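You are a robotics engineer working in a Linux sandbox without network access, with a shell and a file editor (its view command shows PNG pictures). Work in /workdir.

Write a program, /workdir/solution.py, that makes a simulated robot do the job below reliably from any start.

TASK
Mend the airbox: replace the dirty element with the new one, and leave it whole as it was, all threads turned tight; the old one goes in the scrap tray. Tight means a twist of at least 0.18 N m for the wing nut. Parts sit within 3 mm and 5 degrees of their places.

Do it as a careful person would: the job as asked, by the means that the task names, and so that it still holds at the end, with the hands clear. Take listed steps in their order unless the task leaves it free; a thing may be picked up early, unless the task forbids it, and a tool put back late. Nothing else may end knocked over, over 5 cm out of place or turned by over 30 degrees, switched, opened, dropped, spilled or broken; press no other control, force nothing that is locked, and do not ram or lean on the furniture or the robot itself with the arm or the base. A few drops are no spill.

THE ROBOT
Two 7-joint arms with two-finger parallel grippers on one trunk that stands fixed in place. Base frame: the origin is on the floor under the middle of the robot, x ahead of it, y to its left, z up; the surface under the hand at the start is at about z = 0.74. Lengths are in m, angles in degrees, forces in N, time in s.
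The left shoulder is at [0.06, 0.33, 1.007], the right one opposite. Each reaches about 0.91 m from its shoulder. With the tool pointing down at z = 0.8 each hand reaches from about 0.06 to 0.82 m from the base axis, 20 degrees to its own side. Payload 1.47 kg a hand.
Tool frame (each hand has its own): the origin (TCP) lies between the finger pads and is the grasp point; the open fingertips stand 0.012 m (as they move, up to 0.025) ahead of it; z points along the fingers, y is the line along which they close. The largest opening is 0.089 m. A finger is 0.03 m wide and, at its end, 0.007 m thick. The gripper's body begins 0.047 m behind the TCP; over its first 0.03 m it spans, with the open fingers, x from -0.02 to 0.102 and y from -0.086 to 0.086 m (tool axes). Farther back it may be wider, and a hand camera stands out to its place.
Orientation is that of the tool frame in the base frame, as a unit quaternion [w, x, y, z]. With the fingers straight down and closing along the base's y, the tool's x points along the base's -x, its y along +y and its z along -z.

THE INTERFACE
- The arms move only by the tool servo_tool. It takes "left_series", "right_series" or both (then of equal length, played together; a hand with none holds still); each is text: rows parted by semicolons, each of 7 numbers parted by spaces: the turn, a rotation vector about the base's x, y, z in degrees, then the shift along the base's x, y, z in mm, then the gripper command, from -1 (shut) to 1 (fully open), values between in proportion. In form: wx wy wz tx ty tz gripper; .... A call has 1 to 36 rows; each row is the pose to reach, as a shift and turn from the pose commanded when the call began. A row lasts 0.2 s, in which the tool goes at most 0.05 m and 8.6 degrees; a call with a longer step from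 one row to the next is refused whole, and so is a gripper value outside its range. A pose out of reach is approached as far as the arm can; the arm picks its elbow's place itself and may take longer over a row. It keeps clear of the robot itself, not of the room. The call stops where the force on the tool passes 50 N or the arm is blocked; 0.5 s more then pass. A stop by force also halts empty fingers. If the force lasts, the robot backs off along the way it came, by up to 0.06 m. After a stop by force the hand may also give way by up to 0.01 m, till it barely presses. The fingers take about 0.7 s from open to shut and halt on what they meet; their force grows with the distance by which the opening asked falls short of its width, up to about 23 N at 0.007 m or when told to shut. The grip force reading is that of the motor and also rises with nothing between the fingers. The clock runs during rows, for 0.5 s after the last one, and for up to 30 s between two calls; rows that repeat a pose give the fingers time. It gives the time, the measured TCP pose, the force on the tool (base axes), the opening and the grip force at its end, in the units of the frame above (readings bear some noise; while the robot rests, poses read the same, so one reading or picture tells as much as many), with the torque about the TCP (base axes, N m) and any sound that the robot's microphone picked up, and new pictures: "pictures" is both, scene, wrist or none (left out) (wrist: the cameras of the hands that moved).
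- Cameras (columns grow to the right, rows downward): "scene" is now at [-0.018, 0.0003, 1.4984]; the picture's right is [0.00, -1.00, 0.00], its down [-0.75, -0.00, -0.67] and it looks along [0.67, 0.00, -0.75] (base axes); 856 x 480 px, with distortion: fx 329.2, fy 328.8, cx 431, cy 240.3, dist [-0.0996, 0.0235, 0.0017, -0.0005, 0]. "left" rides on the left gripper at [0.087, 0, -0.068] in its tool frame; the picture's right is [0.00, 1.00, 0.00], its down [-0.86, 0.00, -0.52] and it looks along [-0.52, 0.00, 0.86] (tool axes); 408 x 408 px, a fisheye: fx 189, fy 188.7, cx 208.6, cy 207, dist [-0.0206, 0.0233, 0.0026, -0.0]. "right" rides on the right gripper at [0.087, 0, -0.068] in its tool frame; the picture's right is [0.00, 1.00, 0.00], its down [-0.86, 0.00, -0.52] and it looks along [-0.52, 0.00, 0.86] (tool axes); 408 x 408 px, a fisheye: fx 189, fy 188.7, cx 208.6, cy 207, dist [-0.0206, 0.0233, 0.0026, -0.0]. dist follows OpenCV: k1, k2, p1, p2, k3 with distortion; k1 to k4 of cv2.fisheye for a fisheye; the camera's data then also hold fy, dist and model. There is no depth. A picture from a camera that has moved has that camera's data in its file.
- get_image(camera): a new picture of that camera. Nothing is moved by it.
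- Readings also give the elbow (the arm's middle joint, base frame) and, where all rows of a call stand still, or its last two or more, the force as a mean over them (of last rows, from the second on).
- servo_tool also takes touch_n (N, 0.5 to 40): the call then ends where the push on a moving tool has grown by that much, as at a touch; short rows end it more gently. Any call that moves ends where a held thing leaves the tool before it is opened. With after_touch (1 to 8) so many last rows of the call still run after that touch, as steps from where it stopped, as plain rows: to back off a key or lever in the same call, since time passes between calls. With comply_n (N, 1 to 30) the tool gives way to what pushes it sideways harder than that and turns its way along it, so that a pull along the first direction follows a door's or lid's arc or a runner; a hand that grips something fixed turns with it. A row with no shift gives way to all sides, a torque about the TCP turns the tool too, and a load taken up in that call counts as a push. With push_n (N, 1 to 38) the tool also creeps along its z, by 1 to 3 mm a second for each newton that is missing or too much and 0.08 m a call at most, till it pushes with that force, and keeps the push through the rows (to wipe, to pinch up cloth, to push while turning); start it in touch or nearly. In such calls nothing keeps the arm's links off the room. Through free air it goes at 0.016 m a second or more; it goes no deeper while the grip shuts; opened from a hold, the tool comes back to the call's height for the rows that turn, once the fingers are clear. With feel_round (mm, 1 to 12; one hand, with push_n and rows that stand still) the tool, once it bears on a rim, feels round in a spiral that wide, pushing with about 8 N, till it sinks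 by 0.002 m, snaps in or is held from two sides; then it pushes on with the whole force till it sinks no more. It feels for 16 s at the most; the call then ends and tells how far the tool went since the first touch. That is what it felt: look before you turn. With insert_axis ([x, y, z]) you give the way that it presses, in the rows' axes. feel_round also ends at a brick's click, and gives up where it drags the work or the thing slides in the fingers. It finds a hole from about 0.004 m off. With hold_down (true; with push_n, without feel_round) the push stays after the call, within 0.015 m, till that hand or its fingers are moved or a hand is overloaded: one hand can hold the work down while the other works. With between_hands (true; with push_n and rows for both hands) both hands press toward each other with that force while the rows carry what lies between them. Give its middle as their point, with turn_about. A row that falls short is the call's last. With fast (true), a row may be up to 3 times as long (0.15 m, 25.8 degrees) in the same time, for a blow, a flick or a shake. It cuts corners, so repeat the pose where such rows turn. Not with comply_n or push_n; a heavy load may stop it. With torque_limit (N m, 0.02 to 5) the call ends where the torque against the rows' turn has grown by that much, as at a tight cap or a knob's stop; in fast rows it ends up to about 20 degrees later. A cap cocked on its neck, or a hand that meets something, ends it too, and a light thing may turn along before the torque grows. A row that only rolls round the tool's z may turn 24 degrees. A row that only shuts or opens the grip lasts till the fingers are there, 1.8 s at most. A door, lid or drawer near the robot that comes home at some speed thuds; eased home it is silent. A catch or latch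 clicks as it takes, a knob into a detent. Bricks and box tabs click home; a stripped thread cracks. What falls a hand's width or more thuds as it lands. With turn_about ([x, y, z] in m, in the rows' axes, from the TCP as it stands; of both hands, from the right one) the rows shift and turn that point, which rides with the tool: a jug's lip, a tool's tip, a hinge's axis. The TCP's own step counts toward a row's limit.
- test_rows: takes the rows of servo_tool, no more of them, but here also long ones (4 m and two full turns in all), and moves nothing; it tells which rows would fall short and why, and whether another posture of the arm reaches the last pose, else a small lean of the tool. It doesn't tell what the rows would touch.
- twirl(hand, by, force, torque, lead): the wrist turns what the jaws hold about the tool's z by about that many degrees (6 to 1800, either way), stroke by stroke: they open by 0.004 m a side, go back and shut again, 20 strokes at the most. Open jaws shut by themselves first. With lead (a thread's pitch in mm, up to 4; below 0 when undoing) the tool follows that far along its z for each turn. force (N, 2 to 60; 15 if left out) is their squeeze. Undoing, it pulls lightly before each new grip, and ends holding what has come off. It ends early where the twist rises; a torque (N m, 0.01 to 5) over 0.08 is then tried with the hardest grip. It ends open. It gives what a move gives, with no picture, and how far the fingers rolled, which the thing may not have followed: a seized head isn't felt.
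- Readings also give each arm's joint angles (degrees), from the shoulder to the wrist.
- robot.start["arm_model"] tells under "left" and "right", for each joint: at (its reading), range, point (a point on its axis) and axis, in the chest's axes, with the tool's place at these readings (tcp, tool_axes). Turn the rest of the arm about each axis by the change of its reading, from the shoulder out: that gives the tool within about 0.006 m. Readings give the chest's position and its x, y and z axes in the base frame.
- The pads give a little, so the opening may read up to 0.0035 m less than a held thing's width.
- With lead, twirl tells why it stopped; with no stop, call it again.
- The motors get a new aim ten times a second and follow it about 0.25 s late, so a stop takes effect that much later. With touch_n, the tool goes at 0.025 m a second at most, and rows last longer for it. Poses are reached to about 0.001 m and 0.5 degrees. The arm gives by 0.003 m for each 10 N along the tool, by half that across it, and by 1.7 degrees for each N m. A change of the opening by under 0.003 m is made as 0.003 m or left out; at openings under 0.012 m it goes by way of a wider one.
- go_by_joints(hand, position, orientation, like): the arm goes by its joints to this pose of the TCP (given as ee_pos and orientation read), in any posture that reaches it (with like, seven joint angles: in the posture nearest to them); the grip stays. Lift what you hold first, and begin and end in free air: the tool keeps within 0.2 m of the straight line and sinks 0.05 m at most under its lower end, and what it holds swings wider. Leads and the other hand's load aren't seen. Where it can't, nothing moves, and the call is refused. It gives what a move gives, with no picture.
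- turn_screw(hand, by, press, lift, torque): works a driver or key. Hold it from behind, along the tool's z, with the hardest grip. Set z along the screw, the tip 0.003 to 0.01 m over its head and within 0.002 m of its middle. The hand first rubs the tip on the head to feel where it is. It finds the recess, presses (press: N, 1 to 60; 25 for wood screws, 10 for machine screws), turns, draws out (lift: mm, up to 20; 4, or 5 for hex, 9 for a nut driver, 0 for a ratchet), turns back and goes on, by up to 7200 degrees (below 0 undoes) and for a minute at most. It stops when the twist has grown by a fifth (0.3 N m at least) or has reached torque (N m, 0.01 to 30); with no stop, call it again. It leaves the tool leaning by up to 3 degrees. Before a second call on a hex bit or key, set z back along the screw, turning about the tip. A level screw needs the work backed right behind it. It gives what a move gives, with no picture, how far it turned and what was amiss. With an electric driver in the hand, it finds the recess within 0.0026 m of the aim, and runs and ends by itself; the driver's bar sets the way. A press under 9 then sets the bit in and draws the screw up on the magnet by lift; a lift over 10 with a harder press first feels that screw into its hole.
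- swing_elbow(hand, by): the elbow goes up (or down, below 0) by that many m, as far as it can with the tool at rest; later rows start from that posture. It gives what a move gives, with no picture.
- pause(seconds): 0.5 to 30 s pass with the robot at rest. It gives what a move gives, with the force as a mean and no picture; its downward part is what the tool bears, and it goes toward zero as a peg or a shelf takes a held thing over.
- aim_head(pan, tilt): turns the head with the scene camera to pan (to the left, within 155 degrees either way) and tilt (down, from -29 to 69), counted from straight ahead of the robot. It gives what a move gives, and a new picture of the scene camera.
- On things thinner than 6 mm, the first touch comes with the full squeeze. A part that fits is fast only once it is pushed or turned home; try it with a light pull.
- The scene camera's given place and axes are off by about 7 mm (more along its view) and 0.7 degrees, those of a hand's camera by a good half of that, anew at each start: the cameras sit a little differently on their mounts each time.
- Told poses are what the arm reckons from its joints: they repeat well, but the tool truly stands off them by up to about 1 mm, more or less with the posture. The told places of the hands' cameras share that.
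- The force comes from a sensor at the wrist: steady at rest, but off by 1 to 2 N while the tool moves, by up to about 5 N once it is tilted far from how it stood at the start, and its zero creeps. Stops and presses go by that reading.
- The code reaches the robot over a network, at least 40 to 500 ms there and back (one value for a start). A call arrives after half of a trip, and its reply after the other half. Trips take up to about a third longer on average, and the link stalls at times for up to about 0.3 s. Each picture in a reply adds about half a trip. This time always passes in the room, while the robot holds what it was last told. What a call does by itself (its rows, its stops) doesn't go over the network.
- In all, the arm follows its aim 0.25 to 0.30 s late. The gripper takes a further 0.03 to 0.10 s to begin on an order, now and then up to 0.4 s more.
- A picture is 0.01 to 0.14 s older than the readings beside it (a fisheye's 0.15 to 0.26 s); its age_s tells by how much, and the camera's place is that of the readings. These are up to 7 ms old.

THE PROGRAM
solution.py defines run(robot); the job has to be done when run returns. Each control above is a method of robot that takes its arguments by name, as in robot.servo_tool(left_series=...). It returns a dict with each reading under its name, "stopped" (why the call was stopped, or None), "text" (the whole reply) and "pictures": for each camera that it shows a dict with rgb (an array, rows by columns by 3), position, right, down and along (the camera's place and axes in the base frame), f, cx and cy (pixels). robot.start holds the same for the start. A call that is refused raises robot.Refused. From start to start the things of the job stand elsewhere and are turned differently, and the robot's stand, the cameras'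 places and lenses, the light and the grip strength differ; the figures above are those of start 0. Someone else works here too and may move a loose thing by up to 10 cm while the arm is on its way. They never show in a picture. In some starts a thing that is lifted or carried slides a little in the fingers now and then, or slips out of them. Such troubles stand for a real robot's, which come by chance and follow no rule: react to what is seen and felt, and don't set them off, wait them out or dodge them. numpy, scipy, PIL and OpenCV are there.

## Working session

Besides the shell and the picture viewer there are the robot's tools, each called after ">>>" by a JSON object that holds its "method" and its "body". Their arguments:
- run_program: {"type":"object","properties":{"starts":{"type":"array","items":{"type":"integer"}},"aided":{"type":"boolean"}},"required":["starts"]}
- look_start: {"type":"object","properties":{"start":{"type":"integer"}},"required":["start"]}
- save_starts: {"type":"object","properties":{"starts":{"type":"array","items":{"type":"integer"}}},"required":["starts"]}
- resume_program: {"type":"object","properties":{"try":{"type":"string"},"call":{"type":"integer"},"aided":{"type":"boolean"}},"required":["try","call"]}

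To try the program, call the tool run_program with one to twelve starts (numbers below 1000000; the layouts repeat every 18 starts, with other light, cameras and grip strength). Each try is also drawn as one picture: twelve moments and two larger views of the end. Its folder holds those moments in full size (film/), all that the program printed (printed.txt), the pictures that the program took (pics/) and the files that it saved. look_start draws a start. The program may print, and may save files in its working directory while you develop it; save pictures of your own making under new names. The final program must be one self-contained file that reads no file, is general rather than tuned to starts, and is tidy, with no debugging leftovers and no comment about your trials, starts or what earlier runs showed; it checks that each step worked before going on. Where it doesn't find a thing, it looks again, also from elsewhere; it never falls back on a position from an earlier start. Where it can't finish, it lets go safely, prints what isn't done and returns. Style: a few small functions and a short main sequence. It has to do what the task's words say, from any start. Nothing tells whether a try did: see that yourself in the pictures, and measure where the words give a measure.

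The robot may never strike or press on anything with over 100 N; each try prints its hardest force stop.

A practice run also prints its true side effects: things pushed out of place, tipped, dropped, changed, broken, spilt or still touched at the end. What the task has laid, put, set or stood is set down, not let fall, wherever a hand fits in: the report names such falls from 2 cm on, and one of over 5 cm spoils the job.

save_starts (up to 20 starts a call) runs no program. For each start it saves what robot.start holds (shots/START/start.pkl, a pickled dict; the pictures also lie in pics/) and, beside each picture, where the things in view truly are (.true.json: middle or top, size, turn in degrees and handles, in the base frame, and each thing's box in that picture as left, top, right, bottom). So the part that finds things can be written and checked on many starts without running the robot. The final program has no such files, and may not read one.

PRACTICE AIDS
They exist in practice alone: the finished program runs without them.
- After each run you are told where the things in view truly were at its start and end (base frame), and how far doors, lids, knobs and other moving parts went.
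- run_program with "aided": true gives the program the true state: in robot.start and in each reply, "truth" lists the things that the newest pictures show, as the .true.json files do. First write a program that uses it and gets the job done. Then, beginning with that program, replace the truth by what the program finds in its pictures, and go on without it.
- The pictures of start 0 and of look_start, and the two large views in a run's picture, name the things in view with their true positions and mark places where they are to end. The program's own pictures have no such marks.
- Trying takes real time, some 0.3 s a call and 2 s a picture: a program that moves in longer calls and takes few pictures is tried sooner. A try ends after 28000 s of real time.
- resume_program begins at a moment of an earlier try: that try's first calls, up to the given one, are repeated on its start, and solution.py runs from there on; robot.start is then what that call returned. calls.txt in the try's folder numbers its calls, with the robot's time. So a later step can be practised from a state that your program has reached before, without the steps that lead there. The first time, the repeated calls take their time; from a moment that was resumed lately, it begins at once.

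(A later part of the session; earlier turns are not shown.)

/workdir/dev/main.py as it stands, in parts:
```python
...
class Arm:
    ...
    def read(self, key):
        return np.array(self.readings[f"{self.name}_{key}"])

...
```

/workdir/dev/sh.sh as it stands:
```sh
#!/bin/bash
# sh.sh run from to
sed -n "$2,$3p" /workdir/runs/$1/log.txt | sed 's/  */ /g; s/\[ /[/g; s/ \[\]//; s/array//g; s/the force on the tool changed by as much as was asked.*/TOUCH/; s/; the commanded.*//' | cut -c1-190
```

>>> {"method": "run_program", "body": {"starts": [36,37,38,39,40,42,44,45,48,49,50,51]}}

```text
start 36: the program ran to its end; ended at 707 s after 283 calls; force stops 0; side effects: none; picture: runs/028_start36/film.png
truly, at the start (base frame, m): new element middle [0.581, 0.298, 0.764], turned -45.0 degrees; airbox lid middle [0.675, 0.05, 0.839], turned -90.0 degrees; wing nut middle [0.675, 0.05, 0.861], turned -90.0 degrees; dirty element middle [0.675, 0.05, 0.808], turned -90.0 degrees; scrap tray top [0.695, -0.21, 0.744], turned -90.0 degrees
truly, at the end (base frame, m): new element middle [0.675, 0.05, 0.808], turned -68.0 degrees; airbox lid middle [0.676, 0.05, 0.839], turned -90.0 degrees; wing nut middle [0.675, 0.05, 0.861], turned 143.0 degrees; dirty element middle [0.694, -0.208, 0.768], turned -108.0 degrees; scrap tray top [0.695, -0.21, 0.744], turned -90.0 degrees
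Trying again: the left hand fell short
Trying again: the left hand fell short
Trying again: the left hand fell short
The airbox is mended.

start 37: the program ran to its end; ended at 393 s after 224 calls; force stops 0; side effects: none; picture: runs/028_start37/film.png
truly, at the start (base frame, m): new element middle [0.628, 0.079, 0.764], turned -70.0 degrees; airbox lid middle [0.625, -0.1, 0.839], turned -90.0 degrees; wing nut middle [0.625, -0.1, 0.861], turned -90.0 degrees; dirty element middle [0.625, -0.1, 0.808], turned -90.0 degrees; scrap tray top [0.645, -0.36, 0.744], turned -90.0 degrees
truly, at the end (base frame, m): new element middle [0.69, 0.131, 0.764], turned -70.0 degrees; airbox lid middle [0.426, -0.034, 0.752], turned -74.0 degrees; wing nut middle [0.399, -0.247, 0.75], turned -150.0 degrees; dirty element middle [0.644, -0.359, 0.768], turned -115.0 degrees; scrap tray top [0.645, -0.36, 0.744], turned -90.0 degrees; leaflet middle [0.908, -0.137, 0.873], turned -87.0 degrees
Trying again: the lid slipped out of the fingers
Trying again: the new element has moved
Trying again: the right hand fell short
Trying again: the right hand fell short
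Trying again: the right hand fell short
Trying again: the right hand fell short
Trying again: the right hand fell short
Trying again: the right hand fell short
Trying again: the right hand fell short
Trying again: the right hand fell short
Trying again: the right hand fell short
Trying again: the right hand fell short
Trying again: the right hand fell short
Trying again: the right hand fell short
Trying again: the right hand fell short
Trying again: the right hand fell short
Trying again: the right hand fell short
Trying again: the right hand fell short
Trying again: the right hand fell short
Trying again: the right hand fell short
Trying again: the right hand fell short
Not done: fit the new element; fit the lid; turn the wing nut tight; take the hands away

start 38: the program ran to its end; ended at 629 s after 275 calls; force stops 0; side effects: none; picture: runs/028_start38/film.png
truly, at the start (base frame, m): new element middle [0.621, 0.195, 0.764], turned -143.0 degrees; airbox lid middle [0.575, 0.0, 0.839], turned -90.0 degrees; wing nut middle [0.575, 0.0, 0.861], turned -90.0 degrees; dirty element middle [0.575, 0.0, 0.808], turned -90.0 degrees; scrap tray top [0.595, -0.26, 0.744], turned -90.0 degrees; scrap tray middle [0.595, -0.26, 0.755], turned -90.0 degrees
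truly, at the end (base frame, m): new element middle [0.575, 0.0, 0.808], turned -164.0 degrees; airbox lid middle [0.576, 0.0, 0.839], turned -93.0 degrees; wing nut middle [0.575, 0.0, 0.861], turned -157.0 degrees; dirty element middle [0.594, -0.262, 0.768], turned -115.0 degrees; scrap tray top [0.595, -0.26, 0.744], turned -90.0 degrees; scrap tray middle [0.595, -0.26, 0.755], turned -90.0 degrees
The airbox is mended.

start 39: the program ran to its end; ended at 630 s after 289 calls; force stops 0; side effects: none; picture: runs/028_start39/film.png
truly, at the start (base frame, m): new element middle [0.702, 0.337, 0.764], turned 47.0 degrees; airbox lid middle [0.575, 0.1, 0.839], turned -90.0 degrees; wing nut middle [0.575, 0.1, 0.861], turned -90.0 degrees; dirty element middle [0.575, 0.1, 0.808], turned -90.0 degrees; scrap tray top [0.595, -0.16, 0.744], turned -90.0 degrees; scrap tray middle [0.595, -0.16, 0.755], turned -90.0 degrees
truly, at the end (base frame, m): new element middle [0.575, 0.1, 0.808], turned 23.0 degrees; airbox lid middle [0.576, 0.1, 0.839], turned -90.0 degrees; wing nut middle [0.575, 0.1, 0.861], turned 144.0 degrees; dirty element middle [0.592, -0.159, 0.768], turned -112.0 degrees; scrap tray top [0.595, -0.16, 0.744], turned -90.0 degrees
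Trying again: the wing nut has moved
The airbox is mended.

start 40: the program ran to its end; ended at 756 s after 279 calls; force stops 0; side effects: none; picture: runs/028_start40/film.png
truly, at the start (base frame, m): new element middle [0.512, 0.423, 0.764], turned -97.0 degrees; airbox lid middle [0.575, 0.05, 0.839], turned -90.0 degrees; wing nut middle [0.575, 0.05, 0.861], turned -90.0 degrees; dirty element middle [0.575, 0.05, 0.808], turned -90.0 degrees; scrap tray top [0.595, -0.21, 0.744], turned -90.0 degrees; scrap tray middle [0.595, -0.21, 0.755], turned -90.0 degrees
truly, at the end (base frame, m): new element middle [0.575, 0.051, 0.808], turned -138.0 degrees; airbox lid middle [0.575, 0.05, 0.839], turned -88.0 degrees; wing nut middle [0.575, 0.05, 0.861], turned 144.0 degrees; dirty element middle [0.592, -0.206, 0.768], turned -113.0 degrees; scrap tray top [0.595, -0.21, 0.744], turned -90.0 degrees
The airbox is mended.

start 42: the program ran to its end; ended at 632 s after 279 calls; force stops 0; side effects: none; picture: runs/028_start42/film.png
truly, at the start (base frame, m): new element middle [0.564, 0.325, 0.764], turned 38.0 degrees; airbox lid middle [0.675, 0.1, 0.839], turned -90.0 degrees; wing nut middle [0.675, 0.1, 0.861], turned -90.0 degrees; dirty element middle [0.675, 0.1, 0.808], turned -90.0 degrees; scrap tray top [0.695, -0.16, 0.744], turned -90.0 degrees; scrap tray middle [0.695, -0.16, 0.755], turned -90.0 degrees
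truly, at the end (base frame, m): new element middle [0.675, 0.101, 0.808], turned 17.0 degrees; airbox lid middle [0.675, 0.101, 0.839], turned -90.0 degrees; wing nut middle [0.675, 0.1, 0.861], turned 146.0 degrees; dirty element middle [0.694, -0.159, 0.768], turned -109.0 degrees; scrap tray top [0.695, -0.16, 0.744], turned -90.0 degrees
The airbox is mended.

start 44: the program ran to its end; ended at 660 s after 283 calls; force stops 0; side effects: none; picture: runs/028_start44/film.png
truly, at the start (base frame, m): new element middle [0.729, 0.397, 0.764], turned -30.0 degrees; airbox lid middle [0.675, 0.1, 0.839], turned -90.0 degrees; wing nut middle [0.675, 0.1, 0.861], turned -90.0 degrees; dirty element middle [0.675, 0.1, 0.808], turned -90.0 degrees; scrap tray top [0.695, -0.16, 0.744], turned -90.0 degrees; scrap tray middle [0.695, -0.16, 0.755], turned -90.0 degrees
truly, at the end (base frame, m): new element middle [0.676, 0.1, 0.808], turned -56.0 degrees; airbox lid middle [0.675, 0.099, 0.839], turned -87.0 degrees; wing nut middle [0.675, 0.1, 0.861], turned 145.0 degrees; dirty element middle [0.694, -0.16, 0.768], turned -108.0 degrees; scrap tray top [0.695, -0.16, 0.744], turned -90.0 degrees
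The airbox is mended.

start 45: the program ran to its end; ended at 604 s after 282 calls; force stops 0; side effects: none; picture: runs/028_start45/film.png
truly, at the start (base frame, m): new element middle [0.406, 0.269, 0.764], turned 87.0 degrees; airbox lid middle [0.575, 0.1, 0.839], turned -90.0 degrees; wing nut middle [0.575, 0.1, 0.861], turned -90.0 degrees; dirty element middle [0.575, 0.1, 0.808], turned -90.0 degrees; scrap tray top [0.595, -0.16, 0.744], turned -90.0 degrees; scrap tray middle [0.595, -0.16, 0.755], turned -90.0 degrees
truly, at the end (base frame, m): new element middle [0.575, 0.099, 0.808], turned 72.0 degrees; airbox lid middle [0.574, 0.1, 0.839], turned -87.0 degrees; wing nut middle [0.575, 0.1, 0.861], turned 143.0 degrees; dirty element middle [0.595, -0.16, 0.768], turned -112.0 degrees; scrap tray top [0.595, -0.16, 0.744], turned -90.0 degrees
The airbox is mended.

start 48: the program ran to its end; ended at 695 s after 309 calls; force stops 0; side effects: none; picture: runs/028_start48/film.png
truly, at the start (base frame, m): new element middle [0.623, 0.317, 0.764], turned 42.0 degrees; airbox lid middle [0.575, 0.05, 0.839], turned -90.0 degrees; wing nut middle [0.575, 0.05, 0.861], turned -90.0 degrees; dirty element middle [0.575, 0.05, 0.808], turned -90.0 degrees; scrap tray top [0.595, -0.21, 0.744], turned -90.0 degrees; scrap tray middle [0.595, -0.21, 0.755], turned -90.0 degrees
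truly, at the end (base frame, m): new element middle [0.576, 0.05, 0.808], turned 16.0 degrees; airbox lid middle [0.576, 0.049, 0.839], turned -82.0 degrees; wing nut middle [0.575, 0.05, 0.861], turned 145.0 degrees; dirty element middle [0.595, -0.21, 0.768], turned -114.0 degrees; scrap tray top [0.595, -0.21, 0.744], turned -90.0 degrees
Trying again: the lid slipped out of the fingers
Trying again: the thread has not taken
The airbox is mended.

start 49: the program ran to its end; ended at 731 s after 305 calls; force stops 0; side effects: none; picture: runs/028_start49/film.png
truly, at the start (base frame, m): new element middle [0.532, 0.268, 0.764], turned 39.0 degrees; airbox lid middle [0.575, 0.05, 0.839], turned -90.0 degrees; wing nut middle [0.575, 0.05, 0.861], turned -90.0 degrees; dirty element middle [0.575, 0.05, 0.808], turned -90.0 degrees; scrap tray top [0.595, -0.21, 0.744], turned -90.0 degrees; scrap tray middle [0.595, -0.21, 0.755], turned -90.0 degrees
truly, at the end (base frame, m): new element middle [0.576, 0.05, 0.808], turned 18.0 degrees; airbox lid middle [0.575, 0.05, 0.839], turned -89.0 degrees; wing nut middle [0.575, 0.05, 0.861], turned 90.0 degrees; dirty element middle [0.594, -0.21, 0.768], turned -114.0 degrees; scrap tray top [0.595, -0.21, 0.744], turned -90.0 degrees
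The airbox is mended.

start 50: the program ran to its end; ended at 711 s after 284 calls; force stops 0; side effects: none; picture: runs/028_start50/film.png
truly, at the start (base frame, m): new element middle [0.687, 0.383, 0.764], turned -96.0 degrees; airbox lid middle [0.675, 0.1, 0.839], turned -90.0 degrees; wing nut middle [0.675, 0.1, 0.861], turned -90.0 degrees; dirty element middle [0.675, 0.1, 0.808], turned -90.0 degrees; scrap tray top [0.695, -0.16, 0.744], turned -90.0 degrees
truly, at the end (base frame, m): new element middle [0.676, 0.1, 0.808], turned -121.0 degrees; airbox lid middle [0.676, 0.1, 0.839], turned -75.0 degrees; wing nut middle [0.675, 0.1, 0.861], turned 143.0 degrees; dirty element middle [0.694, -0.159, 0.768], turned -109.0 degrees; scrap tray top [0.695, -0.16, 0.744], turned -90.0 degrees
Trying again: the lid slipped out of the fingers
The airbox is mended.

start 51: the program ran to its end; ended at 652 s after 271 calls; force stops 0; side effects: none; picture: runs/028_start51/film.png
truly, at the start (base frame, m): new element middle [0.628, 0.163, 0.764], turned -21.0 degrees; airbox lid middle [0.575, -0.05, 0.839], turned -90.0 degrees; wing nut middle [0.575, -0.05, 0.861], turned -90.0 degrees; dirty element middle [0.575, -0.05, 0.808], turned -90.0 degrees; scrap tray top [0.595, -0.31, 0.744], turned -90.0 degrees
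truly, at the end (base frame, m): new element middle [0.576, -0.05, 0.808], turned -40.0 degrees; airbox lid middle [0.576, -0.05, 0.839], turned -91.0 degrees; wing nut middle [0.575, -0.05, 0.861], turned -156.0 degrees; dirty element middle [0.594, -0.31, 0.768], turned -115.0 degrees; scrap tray top [0.595, -0.31, 0.744], turned -90.0 degrees; scrap tray middle [0.595, -0.31, 0.755], turned -90.0 degrees
The airbox is mended.
```

```bash
cd /workdir; r=028_start37; n=$(grep -n 'STEP fit' runs/$r/log.txt | cut -d: -f1 | head -1); dev/sh.sh $r $((n-3)) $((n+26)); echo; tail -5 runs/$r/log.txt | sed 's/  */ /g'; echo ======; r=028_start36; n=$(grep -n 'MISHAP' runs/$r/log.txt | cut -d: -f1 | head -1); dev/sh.sh $r $((n-8)) $((n+22))
```

```text
 SEE dirty element True search q 0.75 0.78 [643.9 -361.2 742.6] lean 2.0 ang 0 None
345 r [642.1 -359.8 929.8] d [-0.9 0.2 -0.5] yaw -93 op 21.1 F [-1. 0. -0.5] Tz 0.0 J7 -89.0 ey -344 
 SEE scrap tray True search q 0.58 [646. -360. 740.3] lean 0.0 ang 0 None
STEP fit [([625.5, -100.1, 740.3]), ([625.1, -99.8, 740.3])] [398.6 -246.8 740.3]
 TUCK left [-69.9 373.9 1271. ] [-69.9 373.9 1271. ] [-0.4 -0.2 -0.1]
349 r [566.6 34.6 929.8] d [-0.9 0.4 -0.5] yaw -54 op 42.2 F [-0.6 0. -0.2] Tz -0.01 J7 -83.3 ey -238 
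 SEE new element True search q 0.86 0.96 [626.9 78.7 741.7] lean 0.8 ang 0 None
350 r [578.8 43.9 930.3] d [-0.4 0.1 0. ] yaw -54 op 42.2 F [-0.6 0.1 -0.4] Tz -0.01 J7 -83.3 ey -229 
355 r [578.5 44.1 838.4] d [-0.7 0.3 -0. ] yaw -54 op 42.2 F [-0.5 0. 0. ] Tz -0.01 J7 -82.5 ey -226 ['touch_n'] 
 SEE new element False check q 0.01 0.23 [626.9 78.7 741.7] lean 0.8 ang 0 None
MISHAP the new element has moved
 TUCK left [-69.9 373.9 1271. ] [-69.9 373.9 1271. ] [-0.3 -0.3 -0.1]
358 r [578.2 44. 930.4] d [-1. 0.2 0.1] yaw -54 op 42.2 F [-0.7 -0.2 0. ] Tz -0.01 J7 -83.6 ey -231 
359 r [578.2 43.9 930.2] d [-1. 0.1 -0.1] yaw -54 op 42.2 F [-0.6 0. 0. ] Tz -0.01 J7 -83.6 ey -231 
 SEE new element True search q 0.84 0.98 [689. 130.1 741.2] lean 0.2 ang 0 None
360 r [608. 71.2 929.5] d [-0.9 -0.2 -0.8] yaw -54 op 42.2 F [-0.5 0.1 -0.4] Tz -0.01 J7 -84.2 ey -198 
 SEE new element True search q 0.86 0.98 [688.2 130.7 740.4] lean 0.5 ang 0 None
361 r [625.3 84.9 929.6] d [-15.2 -10.5 -0.7] yaw -54 op 42.2 F [-0.5 0. -0.9] Tz -0.01 J7 -86.7 ey -163 
MISHAP the right hand fell short
 TUCK left [-69.9 373.9 1271. ] [-69.9 373.9 1271. ] [-0.3 -0.3 -0.1]
363 r [624.2 83.5 937.4] d [-1.1 -1.4 -92.9] yaw -54 op 42.2 F [-0.7 0.3 -0.1] Tz -0.01 J7 -86.9 ey -163 
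MISHAP the right hand fell short
 TUCK left [-69.9 373.9 1271. ] [-69.9 373.9 1271. ] [-0.3 -0.3 -0.1]
365 r [622.9 83.2 942.5] d [-1.3 -0.3 -87.8] yaw -54 op 42.2 F [-0.6 0.4 -0.3] Tz -0.01 J7 -86.9 ey -162 
MISHAP the right hand fell short
 TUCK left [-69.9 373.9 1271. ] [-69.9 373.9 1271. ] [-0.4 -0.2 -0.1]
367 r [621.2 81.9 949.8] d [-1.7 -1.3 -80.5] yaw -54 op 42.2 F [-0.8 -0.8 -0.2] Tz -0.02 J7 -87.1 ey -162 
MISHAP the right hand fell short
 TUCK left [-69.9 373.9 1271. ] [-69.9 373.9 1271. ] [-0.3 -0.3 -0.1]
368 r [619.7 80.4 957.4] d [-1.5 -1.5 -72.9] yaw -54 op 42.2 F [-1.2 0.2 0.1] Tz -0.02 J7 -87.1 ey -163 

392 r [ 607.2 70.6 1009.2] d [ -0.7 -1.1 -21.1] yaw -54 op 42.2 F [-0.7 -0.1 -0.3] Tz -0.01 J7 -89.5 ey -169 [] 
MISHAP the right hand fell short
 TUCK left [ -69.9 373.9 1271. ] [ -69.9 373.9 1271. ] [-0.3 -0.3 -0.1]
393 r [ 607.2 70.5 1010.8] d [ 0. -0.1 -19.5] yaw -54 op 42.2 F [-0.7 0.2 -0.2] Tz -0.01 J7 -89.5 ey -168 [] 
MISHAP the right hand fell short
======
687 l [675.9 50.1 889.8] d [0. 0. 0.] yaw 150 op 4.0 F [0. -0.8 1.1] Tz 0.24 J7 -3.9 ey 233 
688 l [675.9 50.1 889.8] d [0. 0. 0.] yaw 147 op 4.4 F [-0.4 -0.1 1.6] Tz 0.32 J7 -6.3 ey 233 
689 l [675.9 50.1 889.8] d [0. 0. 0.] yaw 145 op 4.4 F [-0.3 -0.6 0.6] Tz 0.38 J7 -8.5 ey 234 
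690 l [675.9 50.2 889.8] d [0. 0.1 0. ] yaw 143 op 4.4 F [-0.7 -1. 0.6] Tz 0.43 J7 -10.7 ey 235 
692 l [675.9 50.2 889.8] d [0. 0.1 0. ] yaw 142 op 24.9 F [0. -0.6 0.5] Tz -0.01 J7 -11.4 ey 235 
STEP withdraw [([676. , 50.1, 741.2]), ([674.5, 50.5, 741.2])] [676. 50.1 852.2]
693 l [675.8 50. 931.2] d [-0.1 -0.1 0. ] yaw 142 op 24.9 F [-0.1 -0.8 0.8] Tz 0.0 J7 -11.6 ey 234 
695 l [673.9 50.2 1009.8] d [-2. 0.1 -21.4] yaw 142 op 24.9 F [-0.1 -0.7 0.4] Tz -0.01 J7 -12.8 ey 215 
MISHAP the left hand fell short
696 l [673.2 50.8 1015.3] d [-0.7 0.6 -15.9] yaw 142 op 24.9 F [-0.1 -0.4 0.6] Tz 0.0 J7 -12.8 ey 216 
MISHAP the left hand fell short
698 l [672. 52.1 1017.8] d [-1.2 1.3 -13.4] yaw 142 op 24.9 F [0.3 -0.3 0.8] Tz 0.0 J7 -12.7 ey 219 
MISHAP the left hand fell short
699 l [671. 52. 1024.1] d [-1. -0.1 -7.1] yaw 142 op 24.9 F [0. -0.4 0.8] Tz 0.0 J7 -12.9 ey 217 
702 l [668.9 53.1 1023.7] d [-3.1 1. -7.5] yaw 66 op 88.7 F [-0.2 -0.8 0.3] Tz 0.0 J7 -89.5 ey 220 
706 l [347.8 380.3 1094.4] d [-2.2 0.3 -6.8] yaw 100 op 88.7 F [0.1 -0.4 0.7] Tz 0.0 J7 -81.3 ey 362 
 TUCK left [-71. 362. 1272.1] [-70. 362. 1272.9] [-1.7 -0.1 -6.7]
```

```bash
cd /workdir; r=028_start48; n=$(grep -n 'MISHAP the thread' runs/$r/log.txt | cut -d: -f1 | head -1); dev/sh.sh $r $((n-16)) $((n+34)); r=028_start49; echo; tail -28 runs/$r/log.txt | sed 's/  */ /g' | cut -c1-150
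```

```text
STEP fasten_nut [([575.1, 50.6, 740. ]), ([574.7, 50. , 740. ])] [374.7 232.6 740. ]
431 l [374.5 232.1 930.1] d [-0.2 -0.5 0.1] yaw 73 op 58.7 F [-0.3 -0.3 -0.5] Tz -0.01 J7 -93.6 ey 333 
 SEE wing nut True search q 1.36 0.55 0.41 0.57 [374.8 232.7 740. ] lean 0.0 ang 150 None
432 l [374.7 232.3 930. ] d [-0.1 -0.4 0. ] yaw 60 op 58.7 F [-0.2 -0.4 -0.5] Tz -0.01 J7 -105.3 ey 338 
438 l [374.4 232.1 812.8] d [-0.4 -0.6 -0.2] yaw 60 op 58.7 F [-0.3 0. -0.2] Tz 0.0 J7 -104.7 ey 323 ['touch_n'] 
 SEE wing nut True check q 0.73 [374.6 232.2 740. ] lean 0.0 ang 150 None
441 l [375.1 231.9 768.4] d [0.5 -0.3 0.4] yaw 60 op 58.7 F [-0.2 0. -0.4] Tz -0.01 J7 -102.2 ey 315 ['touch_n'] 
 SEE wing nut True check q 0.73 [374.6 232.5 740. ] lean 0.0 ang 150 None
443 l [375.2 231.8 768.5] d [0.6 -0.4 0.5] yaw 60 op 38.1 F [-1.1 0.4 2.2] Tz -0.02 J7 -102.2 ey 315 
 SEE wing nut True check q 0.71 [375.2 232.3 740. ] lean 0.0 ang 150 None
446 l [374.4 232. 930.5] d [-0.2 -0.2 0.5] yaw 60 op 38.1 F [-0.2 -0.2 -0.6] Tz -0.01 J7 -105.2 ey 341 
452 l [575.7 50.5 929.7] d [0.5 -0.4 -0.3] yaw 240 op 38.1 F [-0.6 0. -0.9] Tz -0.01 J7 92.6 ey 270 
453 l [574.9 50.5 918.8] d [-0.3 -0.4 0.3] yaw 240 op 38.1 F [-0.2 -0.2 -0.6] Tz -0.01 J7 92.7 ey 269 
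456 l [575.3 50.9 886.4] d [0. 0. 0.] yaw 240 op 38.1 F [0. -0.2 0. ] Tz -0.01 J7 93.0 ey 266 ['touch_n'] 13 (left hand): TOUCH
462 l [575.1 50.6 886.4] d [-0.2 -0.3 0.5] yaw 60 op 38.1 F [-0.4 -0.2 0. ] Tz -0.01 J7 -75.0 ey 317 
463 l [575. 50.6 891.2] d [-0.3 -0.3 0.3] yaw 60 op 38.1 F [-0.6 -0.1 -1. ] Tz -0.01 J7 -75.4 ey 317 
MISHAP the thread has not taken
464 l [575.3 50.4 930.2] d [0. -0.5 0.2] yaw 60 op 38.1 F [-0.3 -0.3 -0.6] Tz -0.01 J7 -76.8 ey 315 
 TUCK left [247.9 315.1 1238. ] [219. 269.9 1251.8] [0. -0.3 0.1]
470 l [384.7 241.1 930.1] d [0.4 -0. 0.1] yaw 75 op 38.1 F [0.3 -0.5 -0.6] Tz -0.03 J7 -93.4 ey 331 
472 l [384.1 240.4 801.5] d [-0.2 -0.7 -0. ] yaw 75 op 38.1 F [-0.2 -0.2 -0.7] Tz 0.0 J7 -91.7 ey 320 
475 l [384.6 240.8 769.2] d [0. 0. 0.] yaw 75 op 38.1 F [-0.2 0. 0.1] Tz 0.0 J7 -90.3 ey 316 ['touch_n'] 13 (left hand): TOUCH
476 l [384.6 240.7 769.2] d [0. -0.1 0. ] yaw 75 op 58.7 F [-0.2 -0.1 -0.4] Tz 0.0 J7 -89.0 ey 316 
479 l [384.2 241. 929.9] d [-0.4 0.2 -0.1] yaw 75 op 58.7 F [-0.1 -0.2 -0.6] Tz 0.0 J7 -93.0 ey 334 
480 l [384.1 241. 929.6] d [-0.5 -0.1 -0.4] yaw 75 op 58.7 F [-0.1 -0.3 -0.6] Tz 0.0 J7 -93.0 ey 334 
 SEE wing nut True search q 1.55 0.73 0.41 0.61 [384.9 242.1 740. ] lean 0.0 ang 164 None
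482 l [384.1 242.1 929.6] d [-0.8 -0. -0.4] yaw 74 op 58.7 F [-0.2 -0.2 -0.6] Tz -0.01 J7 -93.6 ey 334 
488 l [384.7 242.3 812.6] d [-0.2 0.2 -0.4] yaw 74 op 58.7 F [-0.3 -0.3 -0.3] Tz -0.01 J7 -92.1 ey 322 ['touch_n'] 
 SEE wing nut True check q 0.73 [384.6 241.9 740. ] lean 0.0 ang 164 None
491 l [384.1 241.8 768.2] d [-0.5 -0.1 0.2] yaw 74 op 58.7 F [-0.2 -0.2 -0.5] Tz -0.01 J7 -90.5 ey 316 ['touch_n'] 
 SEE wing nut True check q 0.75 [384.3 241.8 740. ] lean 0.0 ang 162 None
493 l [384.1 241.8 768.3] d [-0.5 -0.1 0.3] yaw 74 op 37.6 F [-0.4 -0.2 -0.4] Tz -0.02 J7 -90.5 ey 316 
 SEE wing nut True check q 0.75 [383.9 242.1 740. ] lean 0.0 ang 162 None
496 l [384.3 241.8 930.2] d [-0.3 -0.1 0.2] yaw 74 op 37.6 F [-0.3 -0.1 -0.9] Tz 0.0 J7 -93.0 ey 336 
501 l [574.9 51.2 930.3] d [-0.1 0.4 0.3] yaw 240 op 37.6 F [-0.5 0. -0.8] Tz -0.02 J7 93.1 ey 273 
502 l [574.8 51. 918.5] d [-0.2 0.2 0.2] yaw 240 op 37.6 F [-0.3 -0.2 -0.7] Tz 0.0 J7 93.5 ey 271 
505 l [575.1 49.9 885.2] d [0. 0. 0.] yaw 240 op 37.6 F [-0.3 -0.5 0.1] Tz -0.01 J7 94.0 ey 268 ['touch_n'] 13 (left hand): TOUCH
511 l [575.3 50.9 884.9] d [0.2 1. 0.2] yaw 60 op 37.6 F [2.1 -0.6 -1.6] Tz 0.02 J7 -74.0 ey 321 
512 l [575.3 50.9 884.9] d [0.2 1. -4.8] yaw 60 op 37.6 F [5.8 -3.4 -9.6] Tz 0.01 J7 -74.1 ey 321 
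513 l [575.4 50.9 884.9] d [0.3 1. -4.8] yaw 60 op 58.7 F [-0.4 -0.1 -0.3] Tz 0.0 J7 -74.1 ey 321 
515 l [574.4 50.9 930.1] d [-0.7 1. 0.1] yaw 60 op 58.7 F [-0.1 0. -0.6] Tz -0.01 J7 -76.0 ey 320 
 TUCK left [249. 320.1 1236. ] [221.9 276.2 1251. ] [-0.2 1.1 0.1]
518 l [575. 51.5 930.3] d [-0.1 0.9 0.3] yaw 110 op 58.7 F [-0.2 0. -0.5] Tz -0.01 J7 -38.0 ey 266 
521 l [574.7 51.5 929.9] d [-0.4 0.9 -0.1] yaw 170 op 58.7 F [-0.2 -0.1 -0.5] Tz -0.01 J7 19.5 ey 255 
523 l [574.9 51.3 894.9] d [-0.2 0.7 0.4] yaw 152 op 58.7 F [-0.2 0. -0.4] Tz 0.0 J7 2.4 ey 256 
524 l [574.6 50.9 894.7] d [-0.5 0.3 0.2] yaw 152 op 4.0 F [-0.9 -1.6 -0.2] Tz 0.02 J7 2.5 ey 256 
528 l [575.5 51.2 894.1] d [0.4 0.6 -0.1] yaw 60 op 4.0 F [2.6 -0.8 -0.5] Tz 0.03 J7 -84.6 ey 278 ['torque_limit'] 
529 l [574.7 52.1 893.9] d [-0.4 1.5 -0.3] yaw 60 op 58.7 F [-0.2 0. -0.4] Tz 0.0 J7 -84.5 ey 278 
535 l [574.3 51.6 894.2] d [-0.8 1. -0. ] yaw 240 op 58.7 F [-0.4 -0.1 -0.4] Tz -0.01 J7 85.9 ey 237 
536 l [575.4 51.2 894.1] d [0.3 0.6 -0.1] yaw 240 op 4.0 F [2.3 -1.7 -0.4] Tz 0.0 J7 85.9 ey 237 
542 l [574.5 50.2 893.7] d [-0.6 -0.4 -0. ] yaw 60 op 4.0 F [1.2 -2.9 -0.4] Tz 0.02 J7 -84.3 ey 280 ['torque_limit'] 

658 l [575.1 49.7 891.3] d [-0.1 -0.2 0. ] yaw 60 op 3.9 F [-2.2 0.6 0.5] Tz -0.01 J7 -86.1 ey 269 ['torque_limit'] 
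659 l [575.2 50.1 891.1] d [ 0. 0.2 -0.2] yaw 60 op 58.9 F [ 0.4 -0.1 0. ] Tz -0.02 J7 -86.0 ey 270 [] 
664 l [575.3 49.7 891. ] d [ 0.1 -0.2 -0.3] yaw 240 op 58.9 F [ 0.3 -0.1 -0.1] Tz -0.02 J7 84.6 ey 230 [] 
666 l [575.2 50. 891.1] d [ 0. 0.1 -0.2] yaw 240 op 3.9 F [-1.4 1.3 0.3] Tz -0.03 J7 84.5 ey 230 [] 
672 l [575.2 49.6 890.6] d [ 0. -0.3 -0.2] yaw 60 op 3.9 F [-2.4 0.8 0.9] Tz 0.0 J7 -85.7 ey 269 ['torque_limit'] 
674 l [575.5 50.2 890.6] d [ 0.3 0.3 -0.2] yaw 60 op 58.9 F [ 0.1 0. -0.2] Tz -0.02 J7 -86.1 ey 270 [] 
679 l [575.8 50. 890.6] d [ 0.6 0.1 -0.2] yaw 240 op 58.9 F [0.3 0. 0.2] Tz -0.02 J7 84.0 ey 226 [] 
681 l [575.3 50.4 890.6] d [ 0.1 0.5 -0.2] yaw 240 op 3.9 F [-1.6 1.1 0.6] Tz -0.03 J7 83.9 ey 226 [] 
687 l [575. 49.8 890.4] d [-0.2 -0.1 0.1] yaw 60 op 3.9 F [-2.7 0.3 0.9] Tz 0.01 J7 -85.8 ey 270 ['torque_limit'] 
688 l [575.2 50.2 890.4] d [0. 0.3 0.1] yaw 60 op 58.9 F [ 0.2 0.2 -0.2] Tz -0.02 J7 -85.8 ey 271 [] 
694 l [575.5 50.1 890.1] d [ 0.3 0.1 -0.2] yaw 239 op 58.9 F [0.3 0. 0.1] Tz -0.02 J7 83.4 ey 227 [] 
695 l [575.3 50.3 890.2] d [ 0.1 0.3 -0.1] yaw 239 op 3.9 F [-1. 0.9 0.1] Tz -0.03 J7 83.3 ey 227 [] 
702 l [574.9 49.7 889.5] d [-0.3 -0.3 -0.3] yaw 60 op 3.9 F [-3. 0.9 0.8] Tz -0.02 J7 -85.7 ey 270 ['torque_limit'] 
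703 l [576. 50.3 889.8] d [0.8 0.3 0. ] yaw 60 op 59.3 F [-0.2 -0.1 -0.2] Tz -0.02 J7 -86.0 ey 271 [] 
708 l [575.7 50.7 889.8] d [0.6 0.7 0. ] yaw 240 op 59.3 F [ 0.4 -0.3 0.1] Tz -0.02 J7 83.6 ey 227 [] 
710 l [575.6 50.7 889.8] d [0.5 0.7 0. ] yaw 240 op 3.9 F [ 0.2 -0.2 0.2] Tz -0.04 J7 83.5 ey 227 [] 
715 l [575.3 49.4 889.6] d [0. 0. 0.] yaw 98 op 3.9 F [ 0.5 -0.8 0.2] Tz -0.22 J7 -49.5 ey 260 ['torque_limit'] 22 (left hand): the torque grew by the
716 l [575.3 49.4 889.6] d [0. 0. 0.] yaw 97 op 3.9 F [-0.2 -0.1 -0.1] Tz 0.21 J7 -51.0 ey 261 [] 
717 l [575.3 49.4 889.6] d [0. 0. 0.] yaw 94 op 4.3 F [-0.6 0.1 0.5] Tz 0.31 J7 -53.3 ey 261 [] 
718 l [575.3 49.4 889.6] d [0. 0. 0.] yaw 92 op 4.3 F [ 0.1 -0.4 0.1] Tz 0.36 J7 -55.7 ey 262 [] 
719 l [575.3 49.4 889.6] d [0. 0. 0.] yaw 89 op 4.3 F [-0.4 0.1 0.9] Tz 0.43 J7 -58.1 ey 263 [] 
720 l [575.2 49.3 889.6] d [-0.1 -0.1 0. ] yaw 89 op 25.0 F [0.2 0.2 0. ] Tz -0.02 J7 -58.6 ey 263 [] 
STEP withdraw [array([575.1, 50. , 740.5]), array([575. , 50.5, 740.5])] [575.1 50. 851.4]
722 l [575.9 49.3 930.4] d [ 0.6 -0.1 -0.1] yaw 89 op 25.0 F [ 0.1 -0.1 -0.2] Tz -0.03 J7 -59.0 ey 266 [] 
 TUCK right [ -69. -362. 1273.1] [ -69.1 -362.1 1272.9] [-0.3 -0.2 0. ]
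726 l [ 575.1 49.7 1030.7] d [-0.2 0.3 0.2] yaw 89 op 25.0 F [ 0.5 0. -0.2] Tz -0.02 J7 -59.7 ey 267 [] 
728 l [ 575. 49.2 1030.6] d [-0.3 -0.2 0.1] yaw 62 op 88.9 F [0.6 0. 0.2] Tz -0.02 J7 -85.8 ey 271 [] 
731 l [ 349.6 379.9 1099.8] d [-0.4 -0.1 -0.7] yaw 100 op 88.9 F [ 0.1 -0.2 0.1] Tz -0.02 J7 -87.7 ey 324 [] 
```

```bash
cd /workdir; python3 - <<'E'
import glob,re,json
for f in sorted(glob.glob('runs/01[2-4]_*/log.txt')+glob.glob('runs/02[58]_*/log.txt')):
    L=open(f).read().split('\n'); i=[k for k,l in enumerate(L) if l.startswith('STEP fasten')]
    if not i: continue
    n=[float(x) for x in re.findall(r'-?\d+\.\d*',L[i[0]])]; out=[]
    for k in range(i[0],len(L)):
        l=L[k]
        if 'touch_n' in l and 'as much' in l:
            p=[float(x) for x in re.findall(r'-?\d+\.\d*',l)[:3]]; ax=n[:3] if l.split()[1]=='l' else n[3:6]
            if p[2]>850: out.append('%.1f (%.1f %.1f) %s'%(p[2]-ax[2]-145,p[0]-ax[0],p[1]-ax[1],'FEEL' if 'feel' in L[k+1] else 'FAIL' if 'MISHAP' in L[k+3] else ''))
    print(f.split('/')[1],n[:2],out)
E
grep -n "feel_round" runs/01[2-4]_*/log.txt runs/02[58]*/log.txt | sed 's/  */ /g' | cut -c1-220 | head -20
```

```text
012_start1 [624.8, -101.4] ['1.0 (0.2 0.4) FEEL']
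012_start4 [575.8, 50.2] ['8.0 (-0.7 -0.5) FEEL']
013_start10 [574.4, 0.3] ['3.0 (0.7 -0.8) FEEL', '2.5 (0.4 -0.3) ']
013_start9 [574.8, 99.5] ['0.4 (-0.1 0.1) ']
014_start11 [575.6, -50.5] ['0.2 (0.3 -0.9) ']
014_start12 [575.0, 50.0] ['6.0 (1.7 -0.7) FEEL', '0.5 (0.4 0.1) ']
014_start13 [574.6, 50.2] ['0.7 (-0.1 -0.7) ']
014_start14 [674.7, 99.4] ['0.7 (0.3 0.3) FAIL', '4.6 (0.5 0.5) FEEL', '-0.7 (-0.1 -0.1) ']
014_start15 [575.8, -50.7] ['3.6 (0.0 0.7) FEEL', '-0.1 (-0.2 0.2) ']
014_start16 [576.4, 1.1] []
014_start17 [573.9, 0.2] ['0.2 (-0.3 0.6) ']
014_start18 [675.2, 49.9] ['0.3 (-0.1 0.2) ']
014_start20 [574.5, 0.1] ['0.1 (-0.2 0.2) ']
014_start21 [575.0, 100.3] ['0.6 (-0.3 -0.3) ']
014_start24 [674.8, 99.1] ['0.1 (0.5 1.3) ']
025_start25 [624.7, 49.7] ['4.9 (0.5 0.2) FEEL', '0.2 (0.1 0.4) ']
025_start28 [575.5, 0.4] ['0.0 (0.2 0.3) ']
025_start29 [575.3, -48.7] ['-0.1 (-0.3 0.0) ']
025_start34 [574.3, -0.3] ['0.6 (-0.4 -0.8) ']
025_start41 [575.4, -100.2] ['0.1 (0.2 0.0) ']
028_start36 [675.9, 50.0] ['3.6 (0.2 0.6) FEEL', '3.1 (0.4 0.6) ']
028_start38 [574.1, -1.8] ['0.2 (-0.6 0.7) ']
028_start39 [574.6, 99.9] ['-0.6 (0.5 0.3) ']
028_start40 [575.0, 50.1] ['4.8 (1.3 -0.1) FEEL', '-0.3 (0.6 0.3) ']
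028_start42 [675.2, 100.1] ['2.8 (0.5 1.0) FEEL', '1.2 (0.6 1.0) ']
028_start44 [674.9, 101.1] ['1.2 (0.7 0.3) ']
028_start45 [575.3, 100.2] ['0.4 (0.1 -0.2) ']
028_start48 [575.1, 50.6] ['1.4 (0.2 0.3) FAIL', '0.2 (0.0 -0.7) ']
028_start49 [575.0, 50.1] ['3.4 (0.2 -0.1) FEEL', '3.2 (0.6 0.3) ']
028_start50 [675.0, 100.2] ['0.9 (0.4 -0.1) ']
028_start51 [574.1, -50.6] ['0.4 (-0.1 0.2) ']
runs/012_start1/log.txt:173:411 r [ 569.4 -122.4 836.4] yaw -68 op 21.1 F [0.3 1.4 5. ] Tz -0.01 J7 -110.2 ['push_n', 'feel_round'] HELD new element err [ 1.6 -1.1 -0.6] tilt 1 
runs/012_start1/log.txt:193:444 r [ 624.3 -100.5 861.4] yaw -67 op 39.6 F [ 2. 0.8 -2.1] Tz -0.01 J7 -111.2 ['push_n', 'feel_round'] HELD lid err [ 0.2 -0.3 0.3] tilt 0 3 (right hand): it sank and bears again, or is held
runs/012_start1/log.txt:223:498 r [623.9 -99.9 886. ] yaw -56 op 37.7 F [10.9 9.7 1.1] Tz 0.0 J7 -118.7 ['push_n', 'feel_round'] HELD wing nut err [1.4 0. 0.4] tilt 1 nut z 0.868 yaw -146.0 
runs/012_start4/log.txt:183:454 l [525.6 82.5 838.5] yaw 59 op 21.8 F [ 2.3 -1.6 1.3] Tz -0.01 J7 -52.0 ['push_n', 'feel_round'] HELD new element err [-1.5 -1. -2.4] tilt 0 
runs/012_start4/log.txt:202:488 l [575.9 51. 860.1] yaw 61 op 39.0 F [ 2.5 -0.7 -2.5] Tz 0.04 J7 -55.9 ['push_n', 'feel_round'] HELD lid err [-1.3 -1. 1.7] tilt 0 3 (left hand): it sank and bears again, or is held from t
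runs/012_start4/log.txt:223:537 l [575.7 48.6 889.6] yaw 241 op 38.1 F [-1.9 1.5 4.7] Tz 0.02 J7 112.4 ['push_n', 'feel_round'] HELD wing nut err [-1.6 1.6 -4.8] tilt 0 nut z 0.867 yaw 151.0 
runs/013_start10/log.txt:199:416 r [575. -0.6 887.1] d [0. 0. 0.] yaw -61 op 38.0 F [-1.3 -0.7 5.5] Tz -0.01 J7 -86.3 ['push_n', 'feel_round'] HELD wing nut err [ 0.2 0.2 -2.8] tilt 0 nut z 0.867 yaw -151.0 
runs/013_start9/log.txt:188:405 l [574.8 99. 861.1] d [0. 0. 0.] yaw 66 op 39.1 F [ 0.9 0.1 -1.8] Tz 0.0 J7 -111.9 ['push_n', 'feel_round'] HELD lid err [1.4 0.3 0.4] tilt 0 3 (left hand): it sank and bears again, or is 
runs/014_start12/log.txt:179:446 l [575. 48.8 861.3] d [0. 0. 0.] yaw 61 op 37.8 F [-1.3 -1.2 -2.2] Tz 0.0 J7 -66.4 ['push_n', 'feel_round'] HELD lid err [ 0.5 1.7 -0.2] tilt 0 3 (left hand): it sank and bears again, or 
runs/014_start12/log.txt:212:500 l [575.4 50.1 885.6] d [0. 0. 0.] yaw 240 op 37.8 F [ 0.1 -0.1 0.7] Tz 0.01 J7 111.3 ['push_n', 'feel_round'] HELD wing nut err [ 0.1 -1. -0.5] tilt 0 nut z 0.867 yaw 150.0 3 (left hand):
runs/014_start14/log.txt:223:452 l [674.6 99.3 885.1] d [0. 0. 0.] yaw 239 op 37.6 F [-0.4 -0.7 0. ] Tz -0.01 J7 101.7 ['push_n', 'feel_round'] HELD wing nut err [ 1.5 1.3 -0.3] tilt 0 nut z 0.867 yaw 149.0 3 (left hand)
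runs/014_start15/log.txt:199:412 r [574.6 -49.6 885.5] d [0. 0. 0.] yaw -60 op 37.5 F [0. 0.9 0.7] Tz 0.01 J7 -102.8 ['push_n', 'feel_round'] HELD wing nut err [ 0.3 -0.2 -1.2] tilt 0 nut z 0.867 yaw -150.0 3 (right hand
runs/014_start24/log.txt:179:463 l [674.5 101.1 862.1] d [0. 0. 0.] yaw 69 op 40.0 F [ 0.5 -0.2 -1. ] Tz 0.03 J7 -66.3 ['push_n', 'feel_round'] HELD lid err [-0.2 -1. 0.3] tilt 0 3 (left hand): it sank and bears again, o
runs/025_start25/log.txt:189:434 l [623.9 49.1 861.7] d [0. 0. 0.] yaw 61 op 38.7 F [ 1.5 -0.1 -1.7] Tz 0.02 J7 -85.8 ey 258 ['push_n', 'feel_round'] 3 (left hand): it sank and bears again, or is held from two sides; the
runs/025_start25/log.txt:211:471 l [624.8 50.1 886. ] d [0. 0. 0.] yaw 240 op 38.1 F [0.2 0.9 0.6] Tz 0.0 J7 84.4 ey 228 ['push_n', 'feel_round'] 3 (left hand): it sank and bears again, or is held from two sides; the com
runs/028_start36/log.txt:206:500 l [676.3 50.6 889.3] d [0. 0. 0.] yaw 239 op 38.0 F [-0.4 0.1 1.9] Tz 0.01 J7 78.7 ey 205 ['push_n', 'feel_round'] 3 (left hand): it sank and bears again, or is held from two sides; the c
runs/028_start40/log.txt:206:543 l [575.6 50.4 884.8] d [0. 0. 0.] yaw 240 op 37.5 F [-0.6 0.5 0.4] Tz 0.0 J7 86.2 ey 234 ['push_n', 'feel_round'] 3 (left hand): it sank and bears again, or is held from two sides; the co
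runs/028_start42/log.txt:206:444 l [675.9 101.1 886.7] d [0. 0. 0.] yaw 239 op 37.9 F [ 5.8 -2.5 2.4] Tz 0.05 J7 73.4 ey 222 ['push_n', 'feel_round'] 
runs/028_start49/log.txt:230:528 l [575.7 50.5 888.7] d [0. 0. 0.] yaw 239 op 37.8 F [-6.2 -6.1 5.2] Tz -0.02 J7 87.6 ey 250 ['push_n', 'feel_round'] 
```

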